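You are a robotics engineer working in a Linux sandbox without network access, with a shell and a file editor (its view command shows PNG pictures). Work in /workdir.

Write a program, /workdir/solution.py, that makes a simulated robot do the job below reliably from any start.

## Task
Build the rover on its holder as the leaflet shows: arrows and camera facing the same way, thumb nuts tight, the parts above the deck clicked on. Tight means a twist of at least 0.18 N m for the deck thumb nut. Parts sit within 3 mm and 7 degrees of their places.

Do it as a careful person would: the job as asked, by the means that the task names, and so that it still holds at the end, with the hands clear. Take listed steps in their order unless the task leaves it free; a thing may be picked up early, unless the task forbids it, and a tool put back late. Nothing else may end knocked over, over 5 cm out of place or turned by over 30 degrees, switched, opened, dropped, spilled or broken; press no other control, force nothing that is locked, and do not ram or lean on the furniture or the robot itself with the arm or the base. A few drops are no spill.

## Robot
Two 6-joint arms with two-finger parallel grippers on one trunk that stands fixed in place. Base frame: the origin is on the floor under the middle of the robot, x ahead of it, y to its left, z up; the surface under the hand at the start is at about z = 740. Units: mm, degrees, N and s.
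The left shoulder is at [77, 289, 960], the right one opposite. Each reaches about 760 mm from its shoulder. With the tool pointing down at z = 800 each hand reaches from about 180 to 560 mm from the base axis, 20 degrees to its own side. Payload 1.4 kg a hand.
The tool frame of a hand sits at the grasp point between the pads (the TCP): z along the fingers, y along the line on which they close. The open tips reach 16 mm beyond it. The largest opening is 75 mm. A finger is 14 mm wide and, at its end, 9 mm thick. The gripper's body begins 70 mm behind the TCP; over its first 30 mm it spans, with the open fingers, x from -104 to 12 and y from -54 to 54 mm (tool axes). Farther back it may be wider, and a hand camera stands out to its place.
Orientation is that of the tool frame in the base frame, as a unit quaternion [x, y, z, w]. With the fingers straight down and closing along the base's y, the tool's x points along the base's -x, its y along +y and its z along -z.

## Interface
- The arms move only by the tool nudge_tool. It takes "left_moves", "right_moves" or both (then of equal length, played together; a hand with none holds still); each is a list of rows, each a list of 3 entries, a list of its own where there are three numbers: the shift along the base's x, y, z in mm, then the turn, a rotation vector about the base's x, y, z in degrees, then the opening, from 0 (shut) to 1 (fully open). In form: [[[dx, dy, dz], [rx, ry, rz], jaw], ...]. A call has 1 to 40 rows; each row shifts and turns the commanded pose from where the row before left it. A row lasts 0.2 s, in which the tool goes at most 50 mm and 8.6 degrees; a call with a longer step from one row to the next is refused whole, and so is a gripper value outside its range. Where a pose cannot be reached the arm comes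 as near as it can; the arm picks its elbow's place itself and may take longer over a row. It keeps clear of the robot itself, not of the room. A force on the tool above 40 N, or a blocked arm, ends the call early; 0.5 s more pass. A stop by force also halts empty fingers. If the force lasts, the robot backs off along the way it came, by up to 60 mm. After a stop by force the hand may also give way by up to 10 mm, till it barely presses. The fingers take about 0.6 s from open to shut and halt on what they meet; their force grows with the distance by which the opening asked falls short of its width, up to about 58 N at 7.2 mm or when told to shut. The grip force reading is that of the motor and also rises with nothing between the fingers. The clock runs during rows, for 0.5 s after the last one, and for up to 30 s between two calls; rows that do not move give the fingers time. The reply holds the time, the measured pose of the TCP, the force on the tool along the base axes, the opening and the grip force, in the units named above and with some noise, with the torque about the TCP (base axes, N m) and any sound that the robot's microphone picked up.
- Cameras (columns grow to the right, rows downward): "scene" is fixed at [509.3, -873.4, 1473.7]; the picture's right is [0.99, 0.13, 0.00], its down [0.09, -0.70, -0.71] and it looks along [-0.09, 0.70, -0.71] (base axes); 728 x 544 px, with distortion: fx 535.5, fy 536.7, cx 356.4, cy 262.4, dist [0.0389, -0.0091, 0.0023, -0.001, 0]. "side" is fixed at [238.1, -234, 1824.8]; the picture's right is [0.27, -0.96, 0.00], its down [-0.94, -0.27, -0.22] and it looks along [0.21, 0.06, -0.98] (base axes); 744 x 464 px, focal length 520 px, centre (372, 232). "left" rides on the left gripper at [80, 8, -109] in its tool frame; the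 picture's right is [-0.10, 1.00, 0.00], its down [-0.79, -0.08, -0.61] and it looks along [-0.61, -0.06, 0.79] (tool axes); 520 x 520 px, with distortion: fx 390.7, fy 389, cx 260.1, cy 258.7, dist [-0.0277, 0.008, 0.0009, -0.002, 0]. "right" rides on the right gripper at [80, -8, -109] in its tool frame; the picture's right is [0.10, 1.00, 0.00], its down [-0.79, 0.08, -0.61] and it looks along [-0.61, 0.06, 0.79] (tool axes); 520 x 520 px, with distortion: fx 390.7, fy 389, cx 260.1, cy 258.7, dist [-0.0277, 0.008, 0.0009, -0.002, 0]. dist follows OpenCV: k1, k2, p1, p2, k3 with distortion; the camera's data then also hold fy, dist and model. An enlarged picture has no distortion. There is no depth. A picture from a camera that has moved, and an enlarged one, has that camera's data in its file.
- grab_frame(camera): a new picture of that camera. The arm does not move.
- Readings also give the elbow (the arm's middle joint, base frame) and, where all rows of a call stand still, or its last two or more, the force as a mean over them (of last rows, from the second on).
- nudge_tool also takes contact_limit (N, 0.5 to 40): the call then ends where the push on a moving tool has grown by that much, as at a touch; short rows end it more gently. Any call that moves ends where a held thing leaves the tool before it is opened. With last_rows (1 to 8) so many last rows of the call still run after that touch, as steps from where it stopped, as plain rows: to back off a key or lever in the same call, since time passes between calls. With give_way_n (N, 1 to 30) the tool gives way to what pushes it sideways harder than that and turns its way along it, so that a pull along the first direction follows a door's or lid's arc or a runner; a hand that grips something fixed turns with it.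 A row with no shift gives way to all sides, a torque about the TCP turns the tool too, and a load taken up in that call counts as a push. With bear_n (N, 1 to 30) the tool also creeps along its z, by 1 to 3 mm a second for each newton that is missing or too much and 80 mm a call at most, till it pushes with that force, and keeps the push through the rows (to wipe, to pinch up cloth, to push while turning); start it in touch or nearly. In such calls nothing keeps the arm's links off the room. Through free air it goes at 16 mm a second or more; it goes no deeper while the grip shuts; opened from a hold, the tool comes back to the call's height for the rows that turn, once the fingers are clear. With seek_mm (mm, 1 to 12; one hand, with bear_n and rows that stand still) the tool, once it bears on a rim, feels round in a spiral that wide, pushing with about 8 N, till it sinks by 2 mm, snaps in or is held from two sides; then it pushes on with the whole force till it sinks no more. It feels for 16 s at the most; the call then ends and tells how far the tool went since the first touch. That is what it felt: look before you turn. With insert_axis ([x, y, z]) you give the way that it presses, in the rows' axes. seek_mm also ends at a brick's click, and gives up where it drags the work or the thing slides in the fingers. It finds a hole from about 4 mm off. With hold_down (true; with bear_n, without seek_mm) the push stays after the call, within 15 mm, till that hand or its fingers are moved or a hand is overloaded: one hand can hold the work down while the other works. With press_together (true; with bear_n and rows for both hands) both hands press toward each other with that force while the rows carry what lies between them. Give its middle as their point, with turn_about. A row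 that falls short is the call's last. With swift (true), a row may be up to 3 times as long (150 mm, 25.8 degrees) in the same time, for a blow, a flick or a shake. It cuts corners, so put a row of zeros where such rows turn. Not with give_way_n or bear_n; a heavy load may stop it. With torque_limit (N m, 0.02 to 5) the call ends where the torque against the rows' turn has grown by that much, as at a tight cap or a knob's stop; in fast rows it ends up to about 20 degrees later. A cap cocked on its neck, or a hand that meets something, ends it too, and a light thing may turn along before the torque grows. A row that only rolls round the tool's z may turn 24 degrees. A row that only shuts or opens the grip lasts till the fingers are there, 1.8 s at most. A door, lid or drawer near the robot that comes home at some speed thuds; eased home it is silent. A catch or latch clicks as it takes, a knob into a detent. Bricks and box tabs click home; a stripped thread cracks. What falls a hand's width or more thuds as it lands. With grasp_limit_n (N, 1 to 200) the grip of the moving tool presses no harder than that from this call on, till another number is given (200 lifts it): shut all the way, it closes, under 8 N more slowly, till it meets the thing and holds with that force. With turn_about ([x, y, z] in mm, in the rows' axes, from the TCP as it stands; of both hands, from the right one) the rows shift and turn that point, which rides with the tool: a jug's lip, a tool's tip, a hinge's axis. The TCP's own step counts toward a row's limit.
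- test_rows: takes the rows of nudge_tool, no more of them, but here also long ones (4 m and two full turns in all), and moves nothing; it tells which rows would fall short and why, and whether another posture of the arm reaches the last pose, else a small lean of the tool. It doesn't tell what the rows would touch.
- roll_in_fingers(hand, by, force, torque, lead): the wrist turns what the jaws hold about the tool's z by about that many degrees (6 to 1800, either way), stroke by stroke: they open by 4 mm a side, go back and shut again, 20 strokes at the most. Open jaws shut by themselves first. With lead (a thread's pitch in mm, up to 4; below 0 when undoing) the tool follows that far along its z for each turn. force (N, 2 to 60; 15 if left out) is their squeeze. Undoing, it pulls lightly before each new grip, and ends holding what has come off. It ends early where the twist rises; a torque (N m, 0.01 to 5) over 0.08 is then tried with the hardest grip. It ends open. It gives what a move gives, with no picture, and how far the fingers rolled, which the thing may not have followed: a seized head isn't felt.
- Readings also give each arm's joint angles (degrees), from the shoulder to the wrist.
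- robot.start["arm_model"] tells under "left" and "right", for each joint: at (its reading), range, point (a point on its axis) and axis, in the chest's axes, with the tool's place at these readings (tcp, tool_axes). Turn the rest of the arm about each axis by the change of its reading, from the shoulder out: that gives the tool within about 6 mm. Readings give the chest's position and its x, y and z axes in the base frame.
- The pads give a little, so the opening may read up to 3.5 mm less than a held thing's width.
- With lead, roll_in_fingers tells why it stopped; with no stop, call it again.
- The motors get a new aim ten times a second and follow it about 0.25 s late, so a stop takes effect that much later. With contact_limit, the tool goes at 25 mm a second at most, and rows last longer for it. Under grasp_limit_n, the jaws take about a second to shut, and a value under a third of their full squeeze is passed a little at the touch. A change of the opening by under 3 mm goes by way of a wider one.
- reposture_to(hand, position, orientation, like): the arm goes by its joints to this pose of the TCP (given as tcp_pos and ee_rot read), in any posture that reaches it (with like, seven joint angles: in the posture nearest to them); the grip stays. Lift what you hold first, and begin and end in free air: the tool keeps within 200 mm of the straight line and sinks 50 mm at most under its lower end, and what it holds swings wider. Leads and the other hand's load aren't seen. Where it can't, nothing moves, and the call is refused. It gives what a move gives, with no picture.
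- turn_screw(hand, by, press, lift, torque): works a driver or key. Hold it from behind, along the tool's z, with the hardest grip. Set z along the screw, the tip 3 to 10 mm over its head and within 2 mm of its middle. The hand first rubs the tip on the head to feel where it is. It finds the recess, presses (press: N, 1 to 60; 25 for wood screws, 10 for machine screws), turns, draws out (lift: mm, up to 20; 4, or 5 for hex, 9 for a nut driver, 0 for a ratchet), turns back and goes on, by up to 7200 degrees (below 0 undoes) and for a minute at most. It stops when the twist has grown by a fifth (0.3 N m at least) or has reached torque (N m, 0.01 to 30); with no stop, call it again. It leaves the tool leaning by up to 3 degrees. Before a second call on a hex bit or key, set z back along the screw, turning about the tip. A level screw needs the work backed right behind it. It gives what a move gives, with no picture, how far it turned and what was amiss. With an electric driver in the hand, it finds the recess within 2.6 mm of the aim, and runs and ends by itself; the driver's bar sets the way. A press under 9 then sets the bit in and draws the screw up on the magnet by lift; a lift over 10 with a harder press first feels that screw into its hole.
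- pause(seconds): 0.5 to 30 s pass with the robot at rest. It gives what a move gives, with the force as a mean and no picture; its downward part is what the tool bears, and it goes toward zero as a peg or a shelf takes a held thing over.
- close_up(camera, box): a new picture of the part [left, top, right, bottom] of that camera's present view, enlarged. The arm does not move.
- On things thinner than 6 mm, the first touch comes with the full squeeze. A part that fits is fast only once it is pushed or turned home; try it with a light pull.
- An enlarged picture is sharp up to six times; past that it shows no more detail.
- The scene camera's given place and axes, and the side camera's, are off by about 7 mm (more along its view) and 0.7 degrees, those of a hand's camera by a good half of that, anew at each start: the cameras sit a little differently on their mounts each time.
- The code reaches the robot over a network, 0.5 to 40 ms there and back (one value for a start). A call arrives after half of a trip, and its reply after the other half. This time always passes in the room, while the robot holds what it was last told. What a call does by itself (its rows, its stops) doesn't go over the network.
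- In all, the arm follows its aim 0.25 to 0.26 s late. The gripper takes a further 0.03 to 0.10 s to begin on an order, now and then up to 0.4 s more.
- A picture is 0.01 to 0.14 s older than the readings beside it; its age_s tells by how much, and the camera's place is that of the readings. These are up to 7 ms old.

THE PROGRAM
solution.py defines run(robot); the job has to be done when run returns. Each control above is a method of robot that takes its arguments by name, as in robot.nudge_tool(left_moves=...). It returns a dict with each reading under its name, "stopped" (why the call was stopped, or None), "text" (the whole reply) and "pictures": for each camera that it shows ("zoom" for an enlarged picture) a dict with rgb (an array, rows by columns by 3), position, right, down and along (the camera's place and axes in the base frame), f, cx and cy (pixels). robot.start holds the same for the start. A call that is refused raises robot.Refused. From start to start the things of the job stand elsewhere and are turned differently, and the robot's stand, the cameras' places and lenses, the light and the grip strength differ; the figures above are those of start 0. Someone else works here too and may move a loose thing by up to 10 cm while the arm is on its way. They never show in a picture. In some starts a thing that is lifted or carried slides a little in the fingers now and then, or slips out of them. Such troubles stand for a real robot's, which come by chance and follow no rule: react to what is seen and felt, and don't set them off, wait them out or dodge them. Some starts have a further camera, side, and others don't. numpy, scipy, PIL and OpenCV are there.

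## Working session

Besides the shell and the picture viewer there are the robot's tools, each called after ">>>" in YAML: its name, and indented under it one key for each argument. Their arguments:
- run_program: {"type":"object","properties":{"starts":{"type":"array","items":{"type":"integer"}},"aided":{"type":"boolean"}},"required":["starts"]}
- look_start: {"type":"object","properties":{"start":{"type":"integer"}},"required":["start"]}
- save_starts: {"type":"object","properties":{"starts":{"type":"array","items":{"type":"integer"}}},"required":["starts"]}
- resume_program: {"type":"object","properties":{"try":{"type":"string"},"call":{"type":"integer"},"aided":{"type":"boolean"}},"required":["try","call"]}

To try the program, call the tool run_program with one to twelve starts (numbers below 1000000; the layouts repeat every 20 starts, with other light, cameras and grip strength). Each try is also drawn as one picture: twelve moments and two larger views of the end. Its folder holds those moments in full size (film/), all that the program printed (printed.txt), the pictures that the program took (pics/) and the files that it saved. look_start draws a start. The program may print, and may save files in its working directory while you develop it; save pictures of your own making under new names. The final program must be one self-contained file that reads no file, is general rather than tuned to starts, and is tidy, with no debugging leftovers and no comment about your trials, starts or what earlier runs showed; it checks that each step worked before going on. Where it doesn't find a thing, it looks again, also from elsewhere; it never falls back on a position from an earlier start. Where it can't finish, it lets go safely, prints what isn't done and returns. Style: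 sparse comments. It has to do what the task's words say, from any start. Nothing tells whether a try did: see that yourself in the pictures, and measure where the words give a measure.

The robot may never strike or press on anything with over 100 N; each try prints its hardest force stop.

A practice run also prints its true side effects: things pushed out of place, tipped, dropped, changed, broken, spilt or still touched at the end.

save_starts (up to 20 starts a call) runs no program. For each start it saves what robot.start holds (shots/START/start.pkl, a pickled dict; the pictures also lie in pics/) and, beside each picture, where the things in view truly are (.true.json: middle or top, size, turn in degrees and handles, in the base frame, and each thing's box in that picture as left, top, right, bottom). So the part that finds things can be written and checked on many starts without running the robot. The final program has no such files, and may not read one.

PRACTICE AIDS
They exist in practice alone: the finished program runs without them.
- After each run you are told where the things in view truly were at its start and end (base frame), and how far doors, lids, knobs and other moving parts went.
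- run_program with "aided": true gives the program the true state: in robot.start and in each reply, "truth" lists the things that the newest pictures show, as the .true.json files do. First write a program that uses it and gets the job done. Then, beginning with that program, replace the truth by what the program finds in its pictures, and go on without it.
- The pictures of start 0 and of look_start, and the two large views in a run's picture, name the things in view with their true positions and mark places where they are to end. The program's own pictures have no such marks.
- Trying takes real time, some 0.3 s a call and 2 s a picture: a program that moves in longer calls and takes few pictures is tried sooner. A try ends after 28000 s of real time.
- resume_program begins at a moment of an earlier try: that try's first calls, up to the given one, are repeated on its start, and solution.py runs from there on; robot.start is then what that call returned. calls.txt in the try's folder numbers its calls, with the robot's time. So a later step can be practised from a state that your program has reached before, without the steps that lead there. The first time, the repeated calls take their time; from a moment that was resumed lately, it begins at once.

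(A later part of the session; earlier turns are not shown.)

```bash
cd /workdir; cat src/40_arm.py src/45_world.py
```

```text
# ---------------------------------------------------------------- the arms

LOWER = np.array([-148, -88, 24, -88, 2, -118.0])
UPPER = np.array([173, 118, 175, 88, 178, 118.0])
STIFFNESS = np.array([80, 80, 80, 10, 10, 10]) * DEG
FASTEST = np.array([40, 35, 40, 45, 45, 60.0])
LAG = np.array([0.06, 0.06, 0.06, 0.16, 0.16, 0.16])
ROW = 0.2
SPAN = 75.0
FOCAL = 390.0
NO_LOAD = (0.0, np.zeros(3))
TIP = np.array([44.0, 0.0, 166.25])


def chain(side, q):
    """A point on each joint's axis, the axes, and the tool's pose, for joint angles q."""
    q = np.moveaxis(np.asarray(q, float), -1, 0)
    turn = spin(2, side * q[0])
    base = np.broadcast_to([60.0, -300.0 * side, 960.0], turn.shape[:-1])
    shoulder = base + 20 * turn[..., 0]
    elbow = shoulder + 264 * (turn @ spin(1, q[1]))[..., 2]
    wrist = elbow + turn @ spin(1, q[1] + q[2]) @ np.array([-60.0, 0.0, 245.0])
    pitch = turn @ spin(1, q[1] + q[2] + q[3])
    hand = wrist + 74 * pitch[..., 2]
    R = pitch @ spin(0, side * (q[4] - 90)) @ spin(2, side * q[5])
    axes = [side * turn[..., 2]] + [turn[..., 1]] * 3 + [side * pitch[..., 0], side * R[..., 2]]
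    return np.stack([base, shoulder, elbow, wrist, hand, hand], -2), np.stack(axes, -2), pose(hand + R @ TIP, R)


def solve(side, T):
    """Joint angles for the tool's pose; the elbow is left straight where it is out of reach."""
    R = T[..., :3, :3]
    x, y, z = np.moveaxis(T[..., :3, 3] - R @ TIP - [60.0, -300.0 * side, 960.0], -1, 0)
    turn = np.arctan2(y, x) / DEG
    M = spin(2, -turn) @ R
    pitch = wrap(np.arctan2(M[..., 0, 2], M[..., 2, 2]) / DEG - 140) + 140
    M = spin(1, -pitch) @ M
    swing = np.arctan2(-M[..., 1, 2], M[..., 2, 2]) / DEG
    roll = np.arctan2(-M[..., 0, 1], M[..., 0, 0]) / DEG
    r, z = np.hypot(x, y) - 20 - 74 * np.sin(pitch * DEG), z - 74 * np.cos(pitch * DEG)
    upper, fore = 264.0, np.hypot(60, 245)
    bend = np.arccos(np.clip((r * r + z * z - upper ** 2 - fore ** 2) / (2 * upper * fore), -1, 1))
    lift = (np.arctan2(r, z) - np.arctan2(fore * np.sin(bend), upper + fore * np.cos(bend))) / DEG
    elbow = (bend + np.arctan2(60, 245)) / DEG
    return np.stack([side * turn, lift, elbow, pitch - lift - elbow, 90 + side * swing, side * roll], -1)


def leeway(q):
    """Degrees left to the nearest joint's end."""
    return np.minimum(q - LOWER - [0, 0, 1, 0, 0, 0], UPPER - q).min(-1)


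def joint_torques(side, q, force, point):
    """Torques in N m that make up a force at a point of the hand."""
    points, axes, _ = chain(side, q)
    return np.sum(axes * np.cross(np.asarray(point)[..., None, :] - points, force), -1) / 1000


def own_weight(side, q):
    points, axes, T = chain(side, q)
    middles = [(points[..., 1, :] + points[..., 2, :]) / 2, (points[..., 2, :] + points[..., 3, :]) / 2,
               points[..., 3, :], points[..., 4, :], points[..., 4, :] + 70 * T[..., :3, 2]]
    return sum(np.sum(axes * np.cross(middle[..., None, :] - points, -UP), -1) * (np.arange(6) <= k + 1) * mass / 102
               for k, (middle, mass) in enumerate(zip(middles, (1.4, 1.0, 0.45, 0.35, 0.9))))


def friction(side, q):
    """Degrees by which each joint trails its aim; that grows with the joint's load."""
    return [0.33, 0.45, 0.35, 0.5, 0.63, 0.57] + np.abs(own_weight(side, q)) * [0, 0.085, 0.09, 0.3, 0.3, 0]


def camera_pose(picture):
    U, _, V = np.linalg.svd(np.c_[picture['right'], picture['down'], picture['along']])
    return pose(picture['position'], U @ V)


class Errors:
    """How an arm differs from its readings: its stand, its joints' zeros, their flex and slack, its fingers' place."""
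    SPREAD = np.r_[20, 20, 10, 1, 1, 3, 0.01, [1.5] * 2, [3] * 3, 0.001, [0.1] * 2, [0.7] * 2, 0.1, [0.06] * 6, [2] * 3, [0.3] * 3]
    USUAL = np.r_[[0] * 12, 0, 0.1, 0.1, 0.7, 0.3, 0, [-0.1] * 6, [0] * 6]

    def __init__(self, values=USUAL):
        self.values = values
        self.zero, self.flex, self.slack = values[6:24].reshape(3, 6)
        self.stand, self.tip = twist_pose(values[:6]), twist_pose(values[24:])


class Arm:
    """One arm, driven by its joints, with each aim set ahead by what friction and damping hold back."""

    def __init__(self, robot, name):
        self.robot, self.name, self.side = robot, name, 1 if name == 'right' else -1
        self.home = pose([60, -300 * self.side, 960])
        self.errors, self.jaw, self.load, self.sound = Errors(), SPAN, NO_LOAD, None
        self.read(robot.start)
        self.aim, self.rows = self.q.copy(), 0
        self.mount = inv(chain(self.side, self.q)[2]) @ camera_pose(robot.start['pictures'][name])
        self.camera, self.wood = self.mount, None

    def read(self, reply):
        p = reply[self.name + '_tcp_pos']
        turned = solve(self.side, pose(p, Rotation.from_quat(reply[self.name + '_ee_rot']).as_matrix()))
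        joints = np.delete(reply[self.name + '_joint angles'], 2)
        self.q = solve(self.side, pose(p, chain(self.side, (turned + joints) / 2)[2][:3, :3]))
        self.overstretched = joints[2] < 18
        self.gap, self.stopped, self.text = reply[self.name + '_finger_gap'], reply.get('stopped'), reply.get('text', '')
        self.torque = np.array(reply[self.name + '_wrist_torque'])
        self.listen(self.text)

    def listen(self, text):
        """A part snaps as it clicks on, and pops as it comes off again."""
        for sound in re.findall('snap|pop', ' '.join(re.findall('heard.*', text))):
            self.sound = sound

    @property
    def clicked(self):
        return self.sound == 'snap'

    def sag(self, q):
        """What must be added to the aims to bear the arm and its load: a weight at a point in the tool's frame."""
        weight, point = self.load
        T = chain(self.side, q)[2]
        torque = joint_torques(self.side, q, weight * UP, T[..., :3, 3] + T[..., :3, :3] @ point)
        return torque / STIFFNESS - 0.02 * own_weight(self.side, q)

    def strain(self):
        return np.clip((self.aim - self.q - self.sag(self.q)) / friction(self.side, self.q), -1, 1)

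    def offsets(self, q, strain, errors):
        return errors.zero + errors.flex * own_weight(self.side, q) + errors.slack * strain

    def tool_at(self, q, strain=0.0, errors=None):
        errors = errors or self.errors
        T = chain(self.side, q + self.offsets(q, strain, errors))[2]
        return self.home @ errors.stand @ inv(self.home) @ T @ errors.tip

    def rough_joints(self, T):
        return solve(self.side, self.home @ inv(self.errors.stand) @ inv(self.home) @ T @ inv(self.errors.tip)) - self.errors.zero

    def joints_for(self, T, strain=0.0):
        q = self.rough_joints(T)
        true = q + self.errors.zero
        return true - self.offsets(true - self.offsets(q, strain, self.errors), strain, self.errors)

    def nearest_joints(self, tools, strain=0.0, margin=(2.5, 9.5, 2.5)):
        """Joint angles for tool poses; where a joint would come too near its end, the tool leans in or out instead."""
        across = unit(np.cross(tools[:, :3, 3] - self.home[:3, 3], UP))
        leans = np.r_[0, np.outer(np.arange(1, 50), [1, -1]).ravel()]
        turns = Rotation.from_rotvec((leans[:, None, None] * DEG * across).reshape(-1, 3)).as_matrix()
        q = self.joints_for(pose(tools[:, :3, 3], turns.reshape(len(leans), -1, 3, 3) @ tools[:, :3, :3]), strain)
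        spare = (np.minimum(q - LOWER, UPPER - q)[..., 1:4] - margin).min(-1)
        best = np.argmax(np.minimum(spare, 0) - 0.01 * np.abs(leans)[:, None], 0)
        return np.clip(q[best, np.arange(len(tools))], LOWER + 1, UPPER - 1)

    @property
    def tool(self):
        return self.tool_at(self.q, self.strain())

    def synchronise(self, q=None):
        """Give the arm an aim outright, so that it is known again; tells whether the arm took it."""
        if q is None:
            self.aim = self.q.copy()
            q = self.q + self.sag(self.q) + self.overstretched * np.array([0, -18, 28, -12, 0, 0])
        q = np.clip(q, LOWER + 0.3, UPPER - 0.3)
        T = chain(self.side, q)[2]
        try:
            self.read(self.robot.reposture_to(hand=self.name, position=T[:3, 3].tolist(), like=np.insert(q, 2, 0).tolist(),
                                              orientation=Rotation.from_matrix(T[:3, :3]).as_quat().tolist()))
        except self.robot.Refused:
            say('refused reposture')
            return False
        self.aim, self.rows = q, 0
        return True

    def refresh(self, rows=100):
        """The sum of many rows drifts, and a stop of either arm resets both: give the aim outright now and then."""
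        if self.rows >= rows:
            self.synchronise(self.aim)

    def send(self, aims, **options):
        """Play joint aims, one for each row, split where a row would be too long; tells whether all were played."""
        path = [self.aim]
        for aim in np.clip(aims, LOWER + 0.3, UPPER - 0.3):
            step = pose_twist(inv(chain(self.side, path[-1])[2]) @ chain(self.side, aim)[2])
            path += list(np.linspace(path[-1], aim, 2 + int(max(norm(step[:3]) / 47, norm(step[3:]) / 8.2)))[1:])
        T = chain(self.side, path)[2]
        shifts = np.diff(T[:, :3, 3], axis=0)
        turns = Rotation.from_matrix(T[1:, :3, :3] @ T[:-1, :3, :3].transpose(0, 2, 1)).as_rotvec() / DEG
        rows = [[s, t, self.jaw / SPAN] for s, t in zip(shifts.tolist(), turns.tolist())]
        for first in range(0, len(rows), 40):
            self.read(self.robot.nudge_tool(**{self.name + '_moves': rows[first:first + 40]}, **options))
            self.aim = path[min(first + 40, len(rows))]
            self.rows += len(rows[first:first + 40])
            if self.stopped or self.overstretched or 'short by' in self.text:
                stopped = self.stopped or 'out of reach'
                self.synchronise()
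                self.stopped = stopped
                return False
        return True

    def follow(self, path, hold=2, extra=0.0, **options):
        """Run through joint angles, one for each row; extra are torques to be added."""
        path = np.vstack([self.q, path])
        steps = np.diff(path, axis=0)
        ways = np.sign(steps) * (np.abs(path - self.q).max(0) > 0.1)
        for k in range(1, len(ways)):
            ways[k] = np.where(np.abs(steps[k]) < 0.01, ways[k - 1], ways[k])
        lead = friction(self.side, path[1:])
        if np.abs(path - self.q).max() < 3:
            lead = np.clip((self.aim - self.q - self.sag(self.q)) * ways, lead, 1.4 * lead)
        aims = path[1:] + self.sag(path[1:]) + lead * ways + extra / STIFFNESS
        aims[:-1] += (steps[1:] + steps[:-1]) / 2 * LAG / ROW
        return self.send(np.vstack([aims] + [aims[-1]] * hold), **options)

    def paced(self, route, speed):
        """One set of joint angles for each row along a route, easing in and out; speed is in mm a second."""
        route = np.vstack([np.linspace(a, b, 9)[:-1] for a, b in zip([self.q, *route], route)] + [route[-1]])
        T = chain(self.side, route)[2]
        steps = pose_twist(inv(T[:-1]) @ T[1:])
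        seconds = np.r_[0, np.cumsum(np.max([norm(steps[:, :3]) / speed, norm(steps[:, 3:]) / min(38, speed / 2.5),
                                             np.max(np.abs(np.diff(route, axis=0)) / FASTEST, 1)], 0))]
        rise, fall = 1 + speed // 90, min(speed / 16, 4)
        k = np.arange(int(seconds[-1] / ROW + (rise + fall) / 2) + 1) + 0.5
        rate = np.minimum(np.minimum((k + 0.3) / rise, k[::-1] / fall), 1)
        at = np.cumsum(rate) / rate.sum() * seconds[-1]
        return np.stack([np.interp(at, seconds, joint) for joint in route.T], 1)

    def go(self, route, speed=180.0, hold=2, **options):
        return self.follow(self.paced(np.atleast_2d(route), speed), hold, **options)

    def glide(self, targets, speed=70.0, hold=2, point=None):
        """Move the tool along straight lines through the poses; for a point's sake, the wrist does the finest turn."""
        tools = [self.tool]
        for T in targets:
            start, twist = tools[-1], pose_twist(inv(tools[-1]) @ T)
            tools += list(start @ twist_pose(np.linspace(0, 1, 2 + int(norm(twist[:3]) / 12))[1:, None] * twist))
        q = self.joints_for(np.array(tools), self.strain())
        steps = np.diff(q, axis=0)
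        strain = np.where(np.abs(steps) > 0.1, np.sign(steps), self.strain())
        q = self.nearest_joints(np.array(tools[1:]), strain, 1.5)
        if point is not None and np.abs(q[:, 0] - self.q[0]).max() < 0.3:
            points, axes, _ = chain(self.side, q[-1])
            J = np.vstack([np.cross(axes, point - points).T * DEG, axes.T]) * np.c_[[3, 3, 3, 1, 1, 3]]
            q += np.outer(self.q[0] - q[:, 0], np.r_[1, np.linalg.lstsq(J[:, 1:], -J[:, 0], rcond=None)[0]])
        return self.go(np.clip(q, LOWER, UPPER), speed, hold)

    def pushing(self, force, point, q):
        """The aims that make a force at a point of the hand, with the joints at q."""
        ways = np.sign(self.joints_for(shifted(self.tool, 3 * unit(force))) - self.joints_for(self.tool))
        return q + self.sag(q) + friction(self.side, q) * ways + joint_torques(self.side, q, force, point) / STIFFNESS

    def push(self, force, point, q=None, rows=4, hold=2):
        aim = self.pushing(force, point, self.q if q is None else q)
        return self.send(np.vstack([np.linspace(self.aim, aim, rows + 1)[1:]] + [aim] * hold))

    def rub(self, tools, point, force, grip=0.4):
        """Slide through the poses, one for each row, pressing a point of the hand down."""
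        q = self.nearest_joints(tools, self.strain(), 1.5)
        along = unit(np.gradient(tools[:, :3, 3], axis=0))
        return self.follow(q, 1, joint_torques(self.side, q, force * (grip * along - UP)[:, None], point))

    def relax(self):
        return self.send(np.linspace(self.aim, self.q + self.sag(self.q), 3)[1:])

    def set_jaw(self, *widths):
        for width in widths:
            self.jaw = float(np.clip(width, 0, SPAN))
            self.send([self.aim])

    def snap(self, point=None, radius=None):
        """A picture, enlarged round a point if one is given, taken once the arm is still."""
        box = [0, 0, 520, 520]
        if point is not None:
            x, y, z = apply(inv(self.tool @ self.camera), point)
            half = np.clip(FOCAL * radius / max(z, 1), 44, 260)
            middle = np.clip(np.array([x, y]) * FOCAL / max(z, 1) + 260, half, 520 - half)
            box = np.r_[middle - half, middle + half].round().astype(int).tolist()
        for _ in range(3):
            reply = self.robot.close_up(camera=self.name, box=box)
            self.listen(reply['text'])
            picture = reply['pictures']['zoom']
            if norm(picture['position'] - (chain(self.side, self.q)[2] @ self.mount)[:3, 3]) < 2.8:
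                break
            say('moving', picture['position'] - (chain(self.side, self.q)[2] @ self.mount)[:3, 3])
            self.read(self.robot.pause(seconds=0.5))
        return picture

    def vantages(self, point, distance, slants=(10, 25, 40), rolls=(-40, 0, 40), rise=10):
        """Joint angles from which the camera sees a point just beyond the fingertips."""
        way, slant, roll = (g.ravel() for g in np.meshgrid(np.arange(0, 360, 20.0), slants, rolls))
        sight = spin(2, way) @ spin(1, -slant) @ np.array([[0, 1, 0], [1, 0, 0], [0, 0, -1.0]]) @ spin(2, roll)
        q = self.joints_for(pose(point - distance * sight[..., 2], sight @ spin(0, -rise)) @ inv(self.camera))
        return q[leeway(q) > 3]

    def calibrate(self, sightings):
        """Fit the errors to sightings: (q, strain, a thing's pose from the camera, its true pose)."""
        q, strain, seen, true = (np.array(column) for column in zip(*sightings))

        def misfit(values):
            off = pose_twist(inv(true) @ self.tool_at(q, strain, Errors(values)) @ self.camera @ seen)
            return np.r_[(off / [0.5, 0.5, 0.6, 0.25, 0.25, 0.15]).ravel(), (values - Errors.USUAL) / Errors.SPREAD]

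        result = least_squares(misfit, self.errors.values, x_scale=Errors.SPREAD, loss='soft_l1', f_scale=2.0, max_nfev=12)
        self.errors = Errors(result.x)
        return result.fun[:6 * len(q)].reshape(-1, 6)


# ---------------------------------------------------------------- the world

CHEST = np.array([[x, y, z] for x, z in ((184, 795), (184, 815), (182, 836), (172, 854), (130, 858), (90, 858), (50, 858))
                  for y in range(-450, 451, 12)], float)


class Thing:
    def __init__(self, kind, T):
        self.kind, self.shape, self.T = kind, kind.shape, T
        self.loose = kind in PINCHES
        self.failures, self.misses = [], 0

    def fail(self, tool):
        """Note a pose of the tool at which taking it failed."""
        self.failures.append(tool)
        self.misses += 1

    @property
    def middle(self):
        return apply(self.T, self.shape.centre)


class World:
    """The things found so far, the points on the furniture, and a map of the table."""

    def __init__(self):
        self.things, self.furniture, self.doubts = [], CHEST, []
        self.fixtures = np.zeros(GRID.shape[:2], bool)
        self.open_table = np.zeros(GRID.shape[:2])

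    def add(self, kind, fit):
        self.things.append(Thing(kind, fit.T))
        return self.things[-1]

    def changed(self, without, extra):
        """A copy with some things taken away and others added."""
        world = copy.copy(self)
        world.things = [t for t in self.things if t not in without] + extra
        return world

    def near(self, point, reach, without=()):
        return [t for t in self.things if t not in without and norm(t.middle - point) < reach + t.shape.radius]

    def bodies(self, point=np.zeros(3), reach=np.inf, without=()):
        return [(t.shape, t.T) for t in self.near(point, reach, without)]

    def points(self, point, reach, spacing, without=()):
        X = np.vstack([self.furniture] + [apply(T, shape.cloud(spacing)) for shape, T in self.bodies(point, reach, without)])
        return X[norm(X - point) < reach]

    def chart(self, views):
        """Take the table's extent and the large things on it from the views; those rise toward their far side."""
        table = Map(views, self.bodies())
        self.fixtures = table.fixtures()
        points = [CHEST] + [ring(76, TABLE + z, t.T[:2, 3], 90) for t in self.things if t.kind is CHASSIS for z in (3, 10)]
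        for patch in regions(self.fixtures, 2000):
            xy = GRID[::4, ::4][patch[::4, ::4]]
            tops = np.minimum(70 + 1.73 * (norm(xy) - norm(xy).min()), 260)
            rim = ~(cv2.erode(patch.astype(np.uint8), disc(14)) > 0)[::4, ::4][patch[::4, ::4]]
            points += [np.c_[xy, TABLE + tops], np.c_[xy, TABLE + tops / 2][rim], np.c_[xy, TABLE + 8 + 0 * tops][rim]]
        self.furniture = np.vstack(points)
        aloof = np.all([norm(GRID - t.T[:2, 3]) > 175 for t in self.things if t.kind in (CHASSIS, DECK)], 0)
        self.open_table = CELL * distance_transform_edt(table.table & ~self.fixtures & ~(table.gaps() & aloof))

    def find_plate(self, views, kind):
        height = CHASSIS_TOP if kind is CHASSIS else TABLE + PLATE
        for place in Map(views, self.bodies(), height).plates(kind.colour):
            for view in best_views(views, np.r_[place, height], 90)[:2]:
                fit = search(view, kind, place, 25, self.bodies())
                if fit.found > 0.4 and fit.match > 0.75:
                    return self.add(kind, fit)
        return None

    def find_rest(self, views):
        """The wooden bar: its line comes from its edges, its place along that from its colour."""
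        table = Map(views, self.bodies(), TABLE + 16)
        strips = cv2.morphologyEx(np.uint8(table.share['beech'] > 0.3), cv2.MORPH_CLOSE, disc(9))
        for strip in regions(strips * (self.open_table > 20), 1500)[:1]:
            place = GRID[strip].mean(0)
            fits = [search(view, REST, place, 35, self.bodies()) for view in best_views(views, np.r_[place, TABLE], 70)[:3]]
            if fits:
                poses = max(fits, key=lambda fit: fit.found * fit.seen).T @ pose(np.outer(np.arange(-90, 91, 3), X_AXIS))
                top = [[x, y, 20] for x in range(-114, 115, 3) for y in (-10, 0, 10)]
                beech = on_map(np.where(table.count > 0, table.share['beech'] - 0.25 * table.share['wood'], 0), apply(poses, top))
                self.things.append(Thing(REST, poses[np.argmax(beech.sum(1))]))

    def parts(self):
        return [(t.shape, t.T) for t in self.things if t.kind is not REST]

    def loose(self, kind):
        return [t for t in self.things if t.kind is kind and t.loose]

    def refit(self, view, thing, span):
        """Correct a thing's pose if the view shows it within span mm of where it was; gives the Fit."""
        others = self.bodies(thing.middle, 110, [thing])
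        fit = settle(view, thing.kind, slide(view, thing.shape, [grounded(thing.kind, thing.T)], span, others)[0], others)
        if thing.kind in (CAMERA, DECK) and thing.loose:
            fit = right_way_round(view, thing.kind, fit, others)
        say('refit', thing.kind.name, pose_twist(inv(thing.T) @ fit.T), fit.found, fit.match, fit.seen, view=view, item=(thing.shape, fit.T))
        if confirming(fit):
            thing.T = fit.T
        return fit

    def review(self, view, things, fallen=()):
        """Correct the things that the view shows, add new ones, and forget those whose place is bare or taken by another."""
        unsure = {}
        for thing in things:
            if view.inside(view.project(thing.middle), 10) and not confirming(self.refit(view, thing, 10)) and thing.loose:
                fit = Fit(view, thing.shape, thing.T, self.bodies(thing.middle, 110, [thing]))
                if fit.seen > 0.6 and thing.kind is not DECK or fit.seen > 0.3 and fit.wooden > 0.8:
                    unsure[thing] = fit
        self.things = [t for t in self.things if t not in unsure]
        self.notice([view], fallen)
        for thing, fit in unsure.items():
            if fit.wooden < 0.7 and not any(norm(t.middle - thing.middle) < 22 for t in self.things):
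                self.things.append(thing)
            else:
                say('gone', thing.kind.name, thing.middle)

    def notice(self, views, fallen=()):
        """Add the parts that the views show in unexplained places; what stays unexplained becomes a doubt."""
        doubts = []
        for _ in range(2):
            earlier, doubts = doubts, []
            table = Map(views, self.parts(), TABLE + 12)
            for spot in table.spots(self.open_table > 12):
                if any(norm(spot[0] - other[0]) < 3 for other in earlier) or not self.identify(views, *spot, fallen):
                    doubts.append(spot)
        self.doubts = [spot for spot in self.doubts if not on_map(table.count, spot[0])] + doubts

    def notice_aloft(self, view, kind, plate):
        """Add a part of this kind that has fallen on a plate of the rover."""
        top = plate.T[2, 3]
        others = [(t.shape, t.T) for t in self.things if t.middle[2] > top and t is not plate]
        share = Map([view], others, top + 10).share[kind.colour]
        for patch in regions((share > 0.5) & (norm(GRID - plate.T[:2, 3]) < 125), 70)[:4]:
            fits = [search(view, kind, GRID[patch].mean(0), 12 + kind.shape.radius / 2, others, True, top + lift) for lift in (2, 22)]
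            fit = max(fits, key=lambda f: f.score)
            say('aloft', kind.name, fit.T[:3, 3], fit.T[2, :3], fit.found, fit.match, fit.seen, view=view, item=(kind.shape, fit.T))
            middle = apply(fit.T, kind.shape.centre)
            if convincing(fit) and fit.found > 0.66 and norm(middle[:2] - plate.T[:2, 3]) < 125 and not self.occupied(middle, [plate]):
                return self.add(kind, fit)
        return None

    def occupied(self, point, without=()):
        return any(t.shape.gap(apply(inv(t.T), [point]))[0] < 3 for t in self.near(point, 5, without) if t.kind is not REST)

    def identify(self, views, place, area, colours, fallen):
        point = np.r_[place, TABLE + 12]
        near = self.bodies(point, 110, [t for t in self.things if t.kind is REST])
        if self.occupied(point):
            return False
        kinds = [kind for kind in KIT if colours[kind.colour] + colours['red'] * (kind is BUTTON) > 0.12
                 and area > 0.15 * kind.shape.radius ** 2]
        for view in best_views(views, point, 30, near)[:1] if kinds else ():
            fits = {kind: search(view, kind, place, 12 + np.sqrt(area) / 2, near, kind in fallen) for kind in kinds}
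            kind = max(fits, key=lambda k: gain(fits[k]))
            unlikely = kind is NUT and abs(fits[kind].T[2, 2]) < 0.7 and fits[kind].found < 0.8
            if convincing(fits[kind]) and not unlikely and not self.occupied(apply(fits[kind].T, kind.shape.centre)):
                say('noticed', kind.name, fits[kind].T[:3, 3], fits[kind].T[2, :3], fits[kind].found, fits[kind].match, view=view, item=(kind.shape, fits[kind].T))
                return self.add(kind, fits[kind])
        return False
```

```bash
cd /workdir; cat src/50_plan.py src/55_steps.py
```

```text
# ---------------------------------------------------------------- planning

STEEPEST = 64.0
HOVER = 38.0
SUPPLE = 44.0


@functools.lru_cache(maxsize=None)
def field(shape):
    return Field(shape, *((1.0, 16) if shape is FINGER else (3.0, 45) if shape.radius > 80 else (1.5, 24)))


def in_frames(T, X):
    return (X.astype(np.float32) - T[:, None, :3, 3].astype(np.float32)) @ T[:, :3, :3].astype(np.float32)


def hand_room(T, gaps, fine, coarse):
    """How far the hand at the poses T is from the table and from points; its body counts as nearer than it is."""
    lowest = [(T[:, 2, None, :3] * shape.points).sum(-1) + T[:, 2, 3:] - TABLE for shape in (FINGER, BODY)]
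    fingers = np.minimum(lowest[0], lowest[0] - 2 * T[:, 2, 1:2] * FINGER.points[:, 1]).min(1) - np.abs(T[:, 2, 1]) * gaps / 2
    X = in_frames(T, fine)
    X[..., 1] = np.abs(X[..., 1]) - np.reshape(gaps, (-1, 1)) / 2
    fingers = np.minimum(fingers, field(FINGER)(X).min(1, initial=15))
    body = np.minimum(lowest[1].min(1), field(BODY)(in_frames(T, coarse)).min(1, initial=42))
    return np.minimum(fingers, body / 2 - 2)


def link_room(arm, q, points):
    """The same for the wrist and the forearm."""
    joints = chain(arm.side, q)[0][:, 2:5]
    X = np.concatenate([np.linspace(joints[:, 0], joints[:, 1], 6, axis=1), joints[:, 2:]], 1)
    distance = np.minimum(cKDTree(points).query(X, distance_upper_bound=120)[0], X[..., 2] - TABLE)
    return (distance.min(1) - 50) / 2


class Grasps:
    """Tool poses in a kind's frame: one row for each of its twins, one column for each sort of grasp."""

    def __init__(self, kind, poses, widths, costs):
        self.poses, self.widths, self.costs = kind.twins[:, None] @ np.array(poses), np.array(widths), np.array(costs)


@functools.lru_cache(maxsize=None)
def grasps_of(kind):
    poses, widths, costs = [], [], []
    for point, axis, width, cost in PINCHES[kind]:
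        start = np.c_[np.roll(axis, -1), axis, np.roll(axis, 1)]
        for flip in (0, 180) if kind.period in (180, 360) else (0,):
            for depth, extra, first in ((9, 0, 0), (12.5, 0.35, 0), (15.5, 1.6, 3.75)) + ((17, 1.5, 0), (20, 1.7, 2.5)) * (kind is BUTTON):
                for R in start @ spin(1, np.arange(first, 360, 7.5)) @ spin(2, flip):
                    poses.append(pose(point - depth * R[:, 2], R))
                    widths.append(width)
                    costs.append(cost + extra)
    poses, widths, own = np.array(poses), np.array(widths), kind.shape.cloud(4)
    X = in_frames(poses, own)
    body = field(BODY)(X).min(1)
    X[..., 1] = np.abs(X[..., 1]) - widths[:, None] / 2
    room = np.where(X[..., 1] > 1, field(FINGER)(X), 20).min(1)
    keep = (room > 2.5) & (body > 8)
    return Grasps(kind, poses[keep], widths[keep], (costs + 0.8 * ramp(-room, -8, -2.5) ** 2)[keep])


def effort(arm, tools, rise=HOVER, steepest=STEEPEST, ease=45.0, care=0.6, least_bend=0):
    """The cost of tool poses by their slant, a stretched elbow and the joints' ends; infinite out of reach."""
    slant = np.arccos(np.clip(-tools[..., 2, 2], -1, 1)) / DEG
    cost = np.full(slant.shape, np.inf)
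    able = slant < steepest
    low, high = (arm.rough_joints(shifted(tools[able], lift * UP)) for lift in (0, rise))
    spare, bend = np.minimum(leeway(low), leeway(high)), np.minimum(low[:, 2], high[:, 2])
    strain = ramp(-spare, -12, 0) ** 2 + 1.5 * ramp(-bend, -64, -27) ** 2 + 2.5 * ramp(-low[:, 2], -42, -28) ** 2
    blind = tools[able][:, 0] @ [56, 0, -76, 1] < 185
    cost[able] = np.where((spare > 1.5) & (bend > least_bend), (slant[able] / ease) ** 2 + care * strain + blind, np.inf)
    return cost


def turned_from(tool, tools):
    """From 0 for tools that point as this one does, to 1 from about 25 degrees on."""
    return ramp(3 - np.sum(tool[:3, :3] * tools[..., :3, :3], (-2, -1)), 0, 0.2)


def resembles(tool, tools):
    return (norm(tools[..., :3, 3] - tool[:3, 3]) < 12) & (turned_from(tool, tools) < 0.75)


class Site:
    """A thing at a pose where it is to be taken or left, and the room that the hand has there."""

    def __init__(self, world, thing, T, way_out=(HOVER * UP,), favoured=None, grasps=None, turning=False, **limits):
        self.thing, self.T, self.way_out = thing, T, np.array(way_out)
        self.favoured, self.turning, self.limits = favoured, turning, limits
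        self.grasps = grasps or grasps_of(thing.kind)
        self.least = 0.3 if grasps else 1.5
        self.tools, middle = T @ self.grasps.poses, apply(T, thing.shape.centre)
        self.fine, self.coarse = world.points(middle, 125, 5, [thing]), world.points(middle, 420, 12, [thing])
        self.with_own = np.vstack([self.fine, apply(T, thing.shape.cloud(5))])
        self.efforts, self.rated = {}, {}

    def effort(self, arm):
        if arm not in self.efforts:
            cost = effort(arm, self.tools, self.way_out[-1, 2], **self.limits)
            if self.turning:
                ahead = np.cumprod([np.roll(cost < np.inf, k, 0) for k in range(17)], 0).sum(0)
                cost += np.where(ahead > 3, 1.6 * ramp(-ahead, -17, -3) ** 2, np.inf)
            cost += sum(0.7 * resembles(tool, self.tools) for tool in self.thing.failures)
            if self.favoured is not None:
                cost += 0.4 * turned_from(self.favoured, self.tools)
            self.efforts[arm] = cost
        return self.efforts[arm]

    def rate(self, arm, sort):
        """The cheapest use of one sort of grasp here: cost, twin, opening, and the way by which the empty hand comes."""
        if (arm, sort) not in self.rated:
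            base, best = self.effort(arm)[:, sort], (np.inf, 0, 0, None)
            for twin in np.argsort(base):
                if base[twin] >= best[0] - 0.05:
                    break
                room, opening, way = self.room(arm, self.tools[twin, sort], self.grasps.widths[sort])
                cost = base[twin] + 1.5 * ramp(-room, -8, 0) ** 2
                if room > self.least and cost < best[0]:
                    best = (cost, twin, opening, way)
            self.rated[arm, sort] = best
        return self.rated[arm, sort]

    def room(self, arm, tool, width):
        shut = hand_room(tool[None], width, self.fine, self.coarse)[0]
        best = (-np.inf, 0, None)
        if shut < self.least:
            return best
        path = np.vstack([np.linspace(a, b, 4)[1:] for a, b in zip([np.zeros(3), *self.way_out], self.way_out)])
        shut = min(shut, hand_room(pose(tool[:3, 3] + path, tool[:3, :3]), width, self.fine, self.coarse).min(),
                   link_room(arm, arm.rough_joints(tool[None]), np.vstack([CHEST[:1], self.coarse]))[0])
        for spare, way in itertools.product((17, 9), (HOVER * UP, -HOVER * tool[:3, 2])):
            opening = min(width + spare, SPAN)
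            tools = pose(tool[:3, 3] + np.linspace(0, 1, 5)[:, None] * way, tool[:3, :3])
            room = min(shut, hand_room(tools, opening, self.with_own, self.coarse).min())
            if room > best[0] + 0.5 and leeway(arm.rough_joints(tools[-1])) > 0.5:
                best = (room, opening, way)
            if best[0] >= min(shut, 6.5):
                break
        return best


class Move:
    """One way to take a thing from one site and leave it at another with the same grasp."""

    def __init__(self, arm, sort, start, end):
        self.arm, self.thing, self.start, self.end = arm, start.thing, start, end
        self.cost, twin, self.opening, self.way_in = start.rate(arm, sort)
        self.grasp, self.width = start.grasps.poses[twin, sort], start.grasps.widths[sort]
        if self.cost < np.inf:
            self.cost += start.grasps.costs[sort] + self.end_at(end, sort, self.grasp)

    def end_at(self, site, sort, grasp):
        """Leave the thing at this site, if the hand has room there; gives the cost."""
        cost, twin, release, way_back = site.rate(self.arm, sort)
        if cost < np.inf:
            self.end, self.goal, self.release, self.way_back = site, site.tools[twin, sort] @ inv(grasp), release, way_back
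        return cost


def best_move(arms, start, end, limit=np.inf):
    """The cheapest Move between two sites that costs less than the limit, if there is one."""
    base = np.array([start.effort(arm).min(0) + end.effort(arm).min(0) + start.grasps.costs for arm in arms])
    best = None
    for k, sort in zip(*np.unravel_index(np.argsort(base, None), base.shape)):
        if base[k, sort] >= limit - 0.05:
            break
        move = Move(arms[k], sort, start, end)
        if move.cost < limit:
            best, limit = move, move.cost
    return best


def takeable(world, arms, thing):
    site = Site(world, thing, thing.T, way_out(world, thing))
    return any(min(usable(site, arm, site.effort(arm).min(0) + site.grasps.costs, 3).values(), default=9) < 4.5 for arm in arms)


def way_out(world, thing):
    """Shifts that take a thing off the table: straight up, else out from under what is over it first."""
    X = apply(inv(thing.T), world.points(thing.middle, thing.shape.radius + 100, 4, [thing]))
    back = thing.T[:3, :3].T

    def room(path):
        return field(thing.shape)(X - (path @ back.T)[:, None]).min(initial=20)

    least, rise = min(room(np.zeros((1, 3))), 3) - 0.1, np.linspace(4, HOVER, 9)[:, None] * UP
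    if room(rise) >= least:
        return [HOVER * UP]
    for length in (10, 20, 32, 46, 62):
        ends = spin(2, np.arange(0, 360, 15))[:, :, 0] * length + 1.5 * UP
        rooms = [room(end + rise) * (room(np.linspace(0.3, 1, 5)[:, None] * end) >= least - 1.5) for end in ends]
        if max(rooms) > 5:
            return [ends[np.argmax(rooms)], ends[np.argmax(rooms)] + HOVER * UP]
    return [HOVER * UP]


def free_places(world, thing, rover):
    """Places on the open table where a thing can be put down, clear of the others and of the rover."""
    xy = GRID[::8, ::8].reshape(-1, 2)
    radius = norm((thing.shape.points - thing.shape.centre)[:, :2] if thing.T[2, 2] > 0.9 else
                  thing.shape.points - thing.shape.centre).max()
    others = np.vstack([apply(T, shape.cloud(12))[:, :2] for shape, T in world.bodies(without=[thing])] +
                       [[spot[0]] for spot in world.doubts])
    room = np.minimum(np.minimum(cKDTree(others).query(xy)[0], norm(xy - rover[:2, 3]) - 128), on_map(world.open_table, xy))
    keep = (room > radius + 12) & (norm(xy[:, None] - SHOULDERS).min(1) < 560)
    return xy[keep], 0.5 * ramp(radius - room[keep], -45, -12) + 1.5 * ramp(-xy[keep, 0], -330, -230)


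@functools.lru_cache(maxsize=None)
def slant_costs(kind, *down):
    """For each sort of grasp, the cost of its slant where the thing rests that way down on the bare table."""
    grasps, nothing = grasps_of(kind), np.zeros((0, 3))
    tools = kind.resting(np.array(down)) @ grasps.poses
    room = np.array([hand_room(row, np.minimum(grasps.widths + 9, SPAN), nothing, nothing) for row in tools])
    slants = angle(tools[..., :3, 2], -UP)
    return np.where((room > 1.5) & (slants < STEEPEST), (slants / 45) ** 2, np.inf).min(0)


def staged_move(world, arms, thing, start, seat, rover):
    """A Move to a place on the table from which the thing can go to its seat, or else one that brings it nearer to that."""
    kind, grasps, present = thing.kind, start.grasps, thing.kind.posture(thing.T)
    places, crowding = free_places(world, thing, rover)
    direct = crowding + (norm(places - thing.middle[:2]) + norm(places - rover[:2, 3])) / 1500
    middling = crowding + np.abs(norm(places[:, None] - SHOULDERS) - 380).sum(1) / 500
    handy = present == 0 and norm(thing.middle[:2] - SHOULDERS).max() < 520
    stages = [(0, kind.downs[0], True)] + [(k, kind.downs[k], False) for k in range(present + (not handy))]
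    for posture, down, onward in stages + [(0, -UP, False)] * (kind is DRIVE and present == 0):
        errand = direct if onward else middling
        order = np.argsort(errand)[:90 + 110 * (posture > 0)]
        yaws = np.arange(0, 360 if posture else kind.period or 1, 20)
        poses = pose(np.c_[places[order], 0 * order])[:, None] @ np.array([kind.resting(down, yaw=yaw) for yaw in yaws])
        base = grasps.costs + slant_costs(kind, *down)
        firsts = {arm: usable(start, arm, start.effort(arm).min(0) + base, 10) for arm in arms}
        if onward:
            nexts = {arm: usable(seat, arm, seat.effort(arm).min(0) + base, 6) for arm in arms}
        elif posture:
            base = grasps.costs + np.min([slant_costs(kind, *easier) for easier in kind.downs[:posture]], 0)
            sorts = np.argsort(base + slant_costs(kind, *down))[:6]
            nexts = {arm: {sort: base[sort] for sort in sorts} for arm in arms}
        cost = errand[order, None] + cheapest(firsts, poses, grasps) + (cheapest(nexts, poses, grasps) if onward or posture else 0)
        best, limit = None, np.inf
        for tried in range(50):
            i, j = np.unravel_index(np.argmin(cost), cost.shape)
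            if cost[i, j] >= limit - 0.15 or best and tried > 13:
                break
            cost[norm(places[order] - places[order[i]]) < 40] += 0.1
            cost[:, j] += 0.05
            cost[i, j] = np.inf
            site = Site(world, thing, poses[i, j])
            move = best_move(arms, start, site)
            total = errand[order[i]] + (move.cost if move else np.inf)
            if move and onward:
                total += getattr(best_move(arms, site, seat), 'cost', np.inf)
            elif move and posture:
                total += min(own + site.rate(arm, sort)[0] for arm in arms for sort, own in nexts[arm].items())
            if total < limit:
                best, limit = move, total
        if best:
            best.cost = limit + (0 if onward else 3)
            return best
    return None


def resting_site(world, arm, thing, rover, grasps):
    """A near place on the table where a thing can be left with the grasp that the hand has, upright if that can be."""
    kind = thing.kind
    places, crowding = free_places(world, thing, rover)
    errand = crowding + norm(places - thing.middle[:2]) / 400
    order = np.argsort(errand)[:40]
    for down in kind.downs:
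        poses = np.array([kind.resting(down, 0, 0, yaw) for yaw in range(0, 360, 20)])
        poses = pose(np.c_[places[order], 0 * order])[:, None] @ poses
        cost = errand[order, None] + cheapest({arm: {0: 0}}, poses, grasps)
        for i, j in list(zip(*np.unravel_index(np.argsort(cost, None), cost.shape)))[:25]:
            site = cost[i, j] < np.inf and Site(world, thing, poses[i, j], grasps=grasps)
            if site and site.rate(arm, 0)[0] < np.inf:
                return site
    return None


def usable(site, arm, base, count):
    """Some cheap sorts of grasp that work at a site, with their costs there."""
    found = {}
    for sort in np.argsort(base):
        if base[sort] == np.inf or len(found) == count:
            break
        if site.rate(arm, sort)[0] < np.inf:
            found[sort] = site.rate(arm, sort)[0] + site.grasps.costs[sort]
    return found


def cheapest(choices, poses, grasps):
    """For each pose of a thing, the least cost of reaching it with any of the arms' chosen sorts of grasp."""
    cost = np.full(poses.shape[:-2], np.inf)
    for arm, sorts in choices.items():
        for sort, own in sorts.items():
            cost = np.minimum(cost, own + effort(arm, poses[..., None, :, :] @ grasps.poses[:, sort]).min(-1))
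    return cost


def fingertip_poses(thing, others):
    """Tool poses that set the shut fingertips on top of a thing, where they touch it, and a cost for a poor place."""
    X, normals, _ = thing.shape.skin(2.5)
    X = X[(normals @ thing.T[2, :3] > 0.75) & ~thing.shape.hides(apply(inv(thing.T), thing.middle + 500 * UP), X)]
    X = apply(thing.T, X)
    support = (norm((X[:, None] - X) * [1, 1, 2]) < 6).sum(1)
    beside = np.where(others[:, 2] > X[:, 2:], norm(X[:, None, :2] - others[:, :2]), 20).min(1, initial=20)
    costs = (1.5 * (norm(X[:, :2] - thing.middle[:2]) / thing.shape.radius) ** 2 + 1.5 * ramp(-support, -15, -3) +
             3 * ramp(-beside, -10, -3))
    order = np.argsort(costs)
    order = order[np.sort(np.unique(np.floor(X[order] / (thing.shape.radius / 4.5)), axis=0, return_index=True)[1])[:24]]
    way, slant, roll = (g.ravel() for g in np.meshgrid(range(0, 360, 20), (12, 28, 42, 53, 61), range(0, 360, 30)))
    R = spin(2, way) @ spin(1, 180 - slant) @ spin(2, roll)
    corners = square(7, 9, 16) @ R.transpose(0, 2, 1)
    weights = np.exp(-corners[..., 2:])
    lowest = (corners * weights).sum(1) / weights.sum(1)
    return pose(X[order, None] - lowest, R).reshape(-1, 4, 4), np.repeat(X[order], len(R), 0), np.repeat(costs[order], len(R))


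def drag_shifts(world, arms, thing, rover):
    """Shifts along which a thing can slide, with a cost for ending far from the arms or close to other things."""
    X = apply(inv(thing.T), world.points(thing.middle, thing.shape.radius + 110, 5, [thing]))
    shifts = np.vstack([spin(2, np.arange(0, 360, 15))[:, :, 0] * length for length in (25, 50, 80)])
    path = np.linspace(0, 1, 7)[:, None, None] * shifts @ thing.T[:3, :3]
    gaps = field(thing.shape)(X - path[:, :, None])
    room, meeting = gaps.min(-1, initial=22), np.diff((gaps < 1).sum(-1), axis=0).max(0) > 2
    ends = thing.middle + shifts
    inland = np.minimum(on_map(world.open_table, ends) - thing.shape.radius - 10, on_map(world.open_table, ends - shifts / 2) - 15)
    free = (room.min(0) >= np.minimum(room[0], 5) - 1.6) & (inland > 0) & ~meeting
    reaches = norm(ends[:, None, :2] - SHOULDERS)
    costs = (2 * ramp(-room[-1], -22, 0) + 2 * ramp(-norm(ends[:, :2] - rover[:2, 3]), -200, -100) +
             np.maximum(reaches.min(1) - 470, 0) / 30 + reaches.max(1) / 200 + 2 * ramp(-ends[:, 0], -330, -230))
    for k in [k for k in np.argsort(costs) if free[k]][:8]:
        moved = Thing(thing.kind, shifted(thing.T, shifts[k]))
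        costs[k] -= 1.5 * takeable(world.changed([thing], [moved]), arms, moved)
    return shifts[free], costs[free]


def drag_path(arm, tool, shifts, shares):
    """The tool's poses at some shares of each shift; a hand that is stretched out rises as it comes in."""
    tip = apply(tool, [0, 0, 16])
    outward = unit((tip - arm.home[:3, 3]) * [1, 1, 0])
    leans = np.clip(-0.25 * shifts @ outward, 0, max(65 - angle(tool[:3, 2], outward), 0))
    turns = Rotation.from_rotvec(np.outer(np.outer(shares, leans), np.cross(UP, outward)) * DEG).as_matrix()
    return pose(tip + np.multiply.outer(shares, shifts), turns.reshape(len(shares), -1, 3, 3)) @ shifted(tool, -tip)


def best_drag(world, arms, thing, rover, favoured=None):
    """How to draw a thing into the open with the fingertips: the arm, the tool's pose, its way in, and the shift."""
    fine, coarse = world.points(thing.middle, 190, 5, [thing]), world.points(thing.middle, 460, 12, [thing])
    near = np.vstack([fine[norm(fine - thing.middle) < 110], apply(thing.T, thing.shape.cloud(4))])
    shifts, outcomes = drag_shifts(world, arms, thing, rover)
    tools, spots, pressing = fingertip_poses(thing, fine)
    tipping = 1.5 * ramp((spots - thing.middle) @ unit(shifts).T, -4, 3) * (thing.shape.radius < 30)
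    pressing = pressing + sum(0.7 * resembles(tool, tools) for tool in thing.failures)
    if favoured is not None:
        pressing = pressing + 0.6 * turned_from(favoured, tools)
    best, limit = None, np.inf
    for arm in arms if len(shifts) else ():
        costs = pressing + effort(arm, tools, 22, ease=60)
        hopes = costs + (tipping + outcomes).min(1)
        order = np.argsort(hopes)[:min(np.isfinite(costs).sum(), 6000)]
        tried = 0
        for some in np.array_split(order, 1 + len(order) // 150) if len(order) else ():
            if hopes[some[0]] >= limit or tried > 24:
                break
            rooms = hand_room(shifted(tools[some], 4.5 * UP), 0, near, coarse)
            for k, room in list(zip(some[rooms > 2.5], rooms[rooms > 2.5]))[::3][:6]:
                tried += 1
                tool, ways = tools[k], np.array([24 * UP, -24 * tools[k, :3, 2] + 6 * UP])
                way = max(ways, key=lambda w: hand_room(pose(tool[:3, 3] + np.outer([0.5, 1], w), tool[:3, :3]), 0, near, coarse).min())
                path = drag_path(arm, tool, shifts, [0.15, 0.4, 0.7, 1])
                rooms = hand_room(shifted(path, 2 * UP).reshape(-1, 4, 4), 0, fine, coarse).reshape(4, -1).min(0)
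                able = (rooms > 2) & (leeway(arm.rough_joints(path)).min(0) > 1)
                total = np.where(able, costs[k] + tipping[k] + outcomes + 1.5 * ramp(-rooms, -8, 0) ** 2, np.inf)
                if total.min() < limit and link_room(arm, arm.rough_joints(tool[None]), np.vstack([CHEST[:1], coarse]))[0] > 2:
                    best, limit = (arm, tool, way, shifts[np.argmin(total)]), total.min()
    return best


def route(world, arm, q, held=None, hold=None):
    """Joint angles that lead to q, as low as leaves room for the hand and what it holds."""
    points = world.points(np.array([400, 0, 800]), 1000, 12, [held])
    between = arm.tool_at(np.linspace(arm.q, q, 3 + int(np.abs(q - arm.q).max() / 6)))
    ends = between[[0, -1], :3, 3]
    best = (-np.inf, None)
    for height in np.arange(ends[:, 2].min(), 1130, 20):
        up, down = (np.arange(12, height - z, 24)[:, None] * UP for z in ends[:, 2])
        across = shifted(between, np.maximum(height - between[:, 2, 3:], 0) * UP)
        tools = [shifted(between[0], d) for d in up] + list(across[1:-1]) + [shifted(between[-1], d) for d in down[::-1]]
        way = np.vstack([arm.nearest_joints(np.array(tools)), q])
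        path = np.vstack([arm.q, way])
        steps = 1 + (norm(np.diff(arm.tool_at(path)[:, :3, 3], axis=0)) // 16).astype(int)
        path = np.vstack([np.linspace(a, b, n + 1)[:-1] for a, b, n in zip(path, path[1:], steps)] + [q])
        tools = arm.tool_at(path)
        near = points[cKDTree(tools[:, :3, 3]).query(points, distance_upper_bound=420)[0] < 420]
        near = np.vstack([CHEST[:1], near])
        room = np.minimum(hand_room(tools, max(arm.gap, arm.jaw), near, near), link_room(arm, path, near))
        if held:
            T = tools @ hold
            lowest = apply(T, held.shape.points)[..., 2].min(1) - TABLE
            room = np.minimum(room, np.minimum(field(held.shape)(in_frames(T, near)).min(1), lowest) * 0.7)
        away = norm(tools[:, None, :3, 3] - ends) + np.abs(path[:, None] - path[[0, -1]]).max(-1)
        wanted = np.minimum(13, (room[[0, -1]] - 2.5 + 0.1 * away).min(1))
        margin = (room - wanted).min()
        if margin > best[0] + 0.5:
            best = (margin, way)
        if margin >= 0:
            return way
    return best[1]


# ---------------------------------------------------------------- the leaflet's steps

class Step:
    """Where the parts of a kind sit on their base, how deep they go in, and how far they have sunk once they are surely in."""

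    def __init__(self, kind, base, seats, depth, drop=3.5, **limits):
        self.kind, self.base, self.seats, self.depth, self.entered = kind, base, seats, depth, depth - drop
        self.hover, self.limits = depth + 22, {'steepest': 50, 'ease': 32, 'care': 1.4, **limits}
        self.gauged = kind not in (BATTERY, DRIVE, DECK)

    def site(self, world, thing, T, **options):
        return Site(world, thing, T, [(self.depth + 12) * UP], **self.limits, **options)


STEPS = [
    Step(BATTERY, CHASSIS, [flat(0, -3.9, 0)], 8),
    Step(DRIVE, CHASSIS, [flat(0, 0, 0, 120 * k) @ flat(0, 72.2, 0) for k in range(3)], 7.6),
    Step(SPACER, CHASSIS, [pose(at) for at in STUDS], STUD_TOP),
    Step(DECK, CHASSIS, [flat(0, 0, DECK_TOP)], 13.3, 4.8, ease=20),
    Step(NUT, DECK, [pose(at) for at in STUDS], 9.3, 2, ease=22, least_bend=SUPPLE, turning=True),
    Step(BUTTON, DECK, [flat(*BUTTON_PEG, 0)], 10, 5.5, ease=22, least_bend=SUPPLE, turning=True),
    Step(BOARD, DECK, [flat(0, 52, 4)], 7),
    Step(MAST, DECK, [flat(*MAST_PEG, 0)], 23),
    Step(CAMERA, MAST, [flat(0, 0, 86.2)], 9),
]


def choose(world, arms, step, things, seats, rover):
    """The next Move toward filling one of the seats, and the seat's number if it ends there."""
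    starts = {thing: Site(world, thing, thing.T, way_out(world, thing)) for thing in things}
    ends = {(thing, k): step.site(world, thing, T) for thing in things for k, T in seats.items()}
    best, limit = (None, None), np.inf
    for (thing, k), end in ends.items():
        move = best_move(arms, starts[thing], end, limit)
        if move:
            best, limit = (move, k), move.cost
    for thing in sorted(things, key=lambda t: min(starts[t].effort(arm).min() for arm in arms)):
        if limit < 2.2:
            break
        k = min(seats, key=lambda k: min(ends[thing, k].effort(arm).min() for arm in arms))
        move = staged_move(world, arms, thing, starts[thing], ends[thing, k], rover)
        if move and move.cost + 0.6 < limit:
            return move, None
    return best


def half_done(world, arms, step, things, seats):
    """A Move for a part that already lies on one of the seats, and that seat's number."""
    for thing, (k, seat) in itertools.product(things, seats.items()):
        offs = pose_twist(inv(seat) @ thing.T @ step.kind.twins)
        if np.any((norm(offs[:, :2]) < 6) & (np.abs(offs[:, 2] - step.depth / 2) < step.depth / 2 + 6) & (norm(offs[:, 3:]) < 15)):
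            return best_move(arms, step.site(world, thing, thing.T), step.site(world, thing, seat)), k
    return None, None
```

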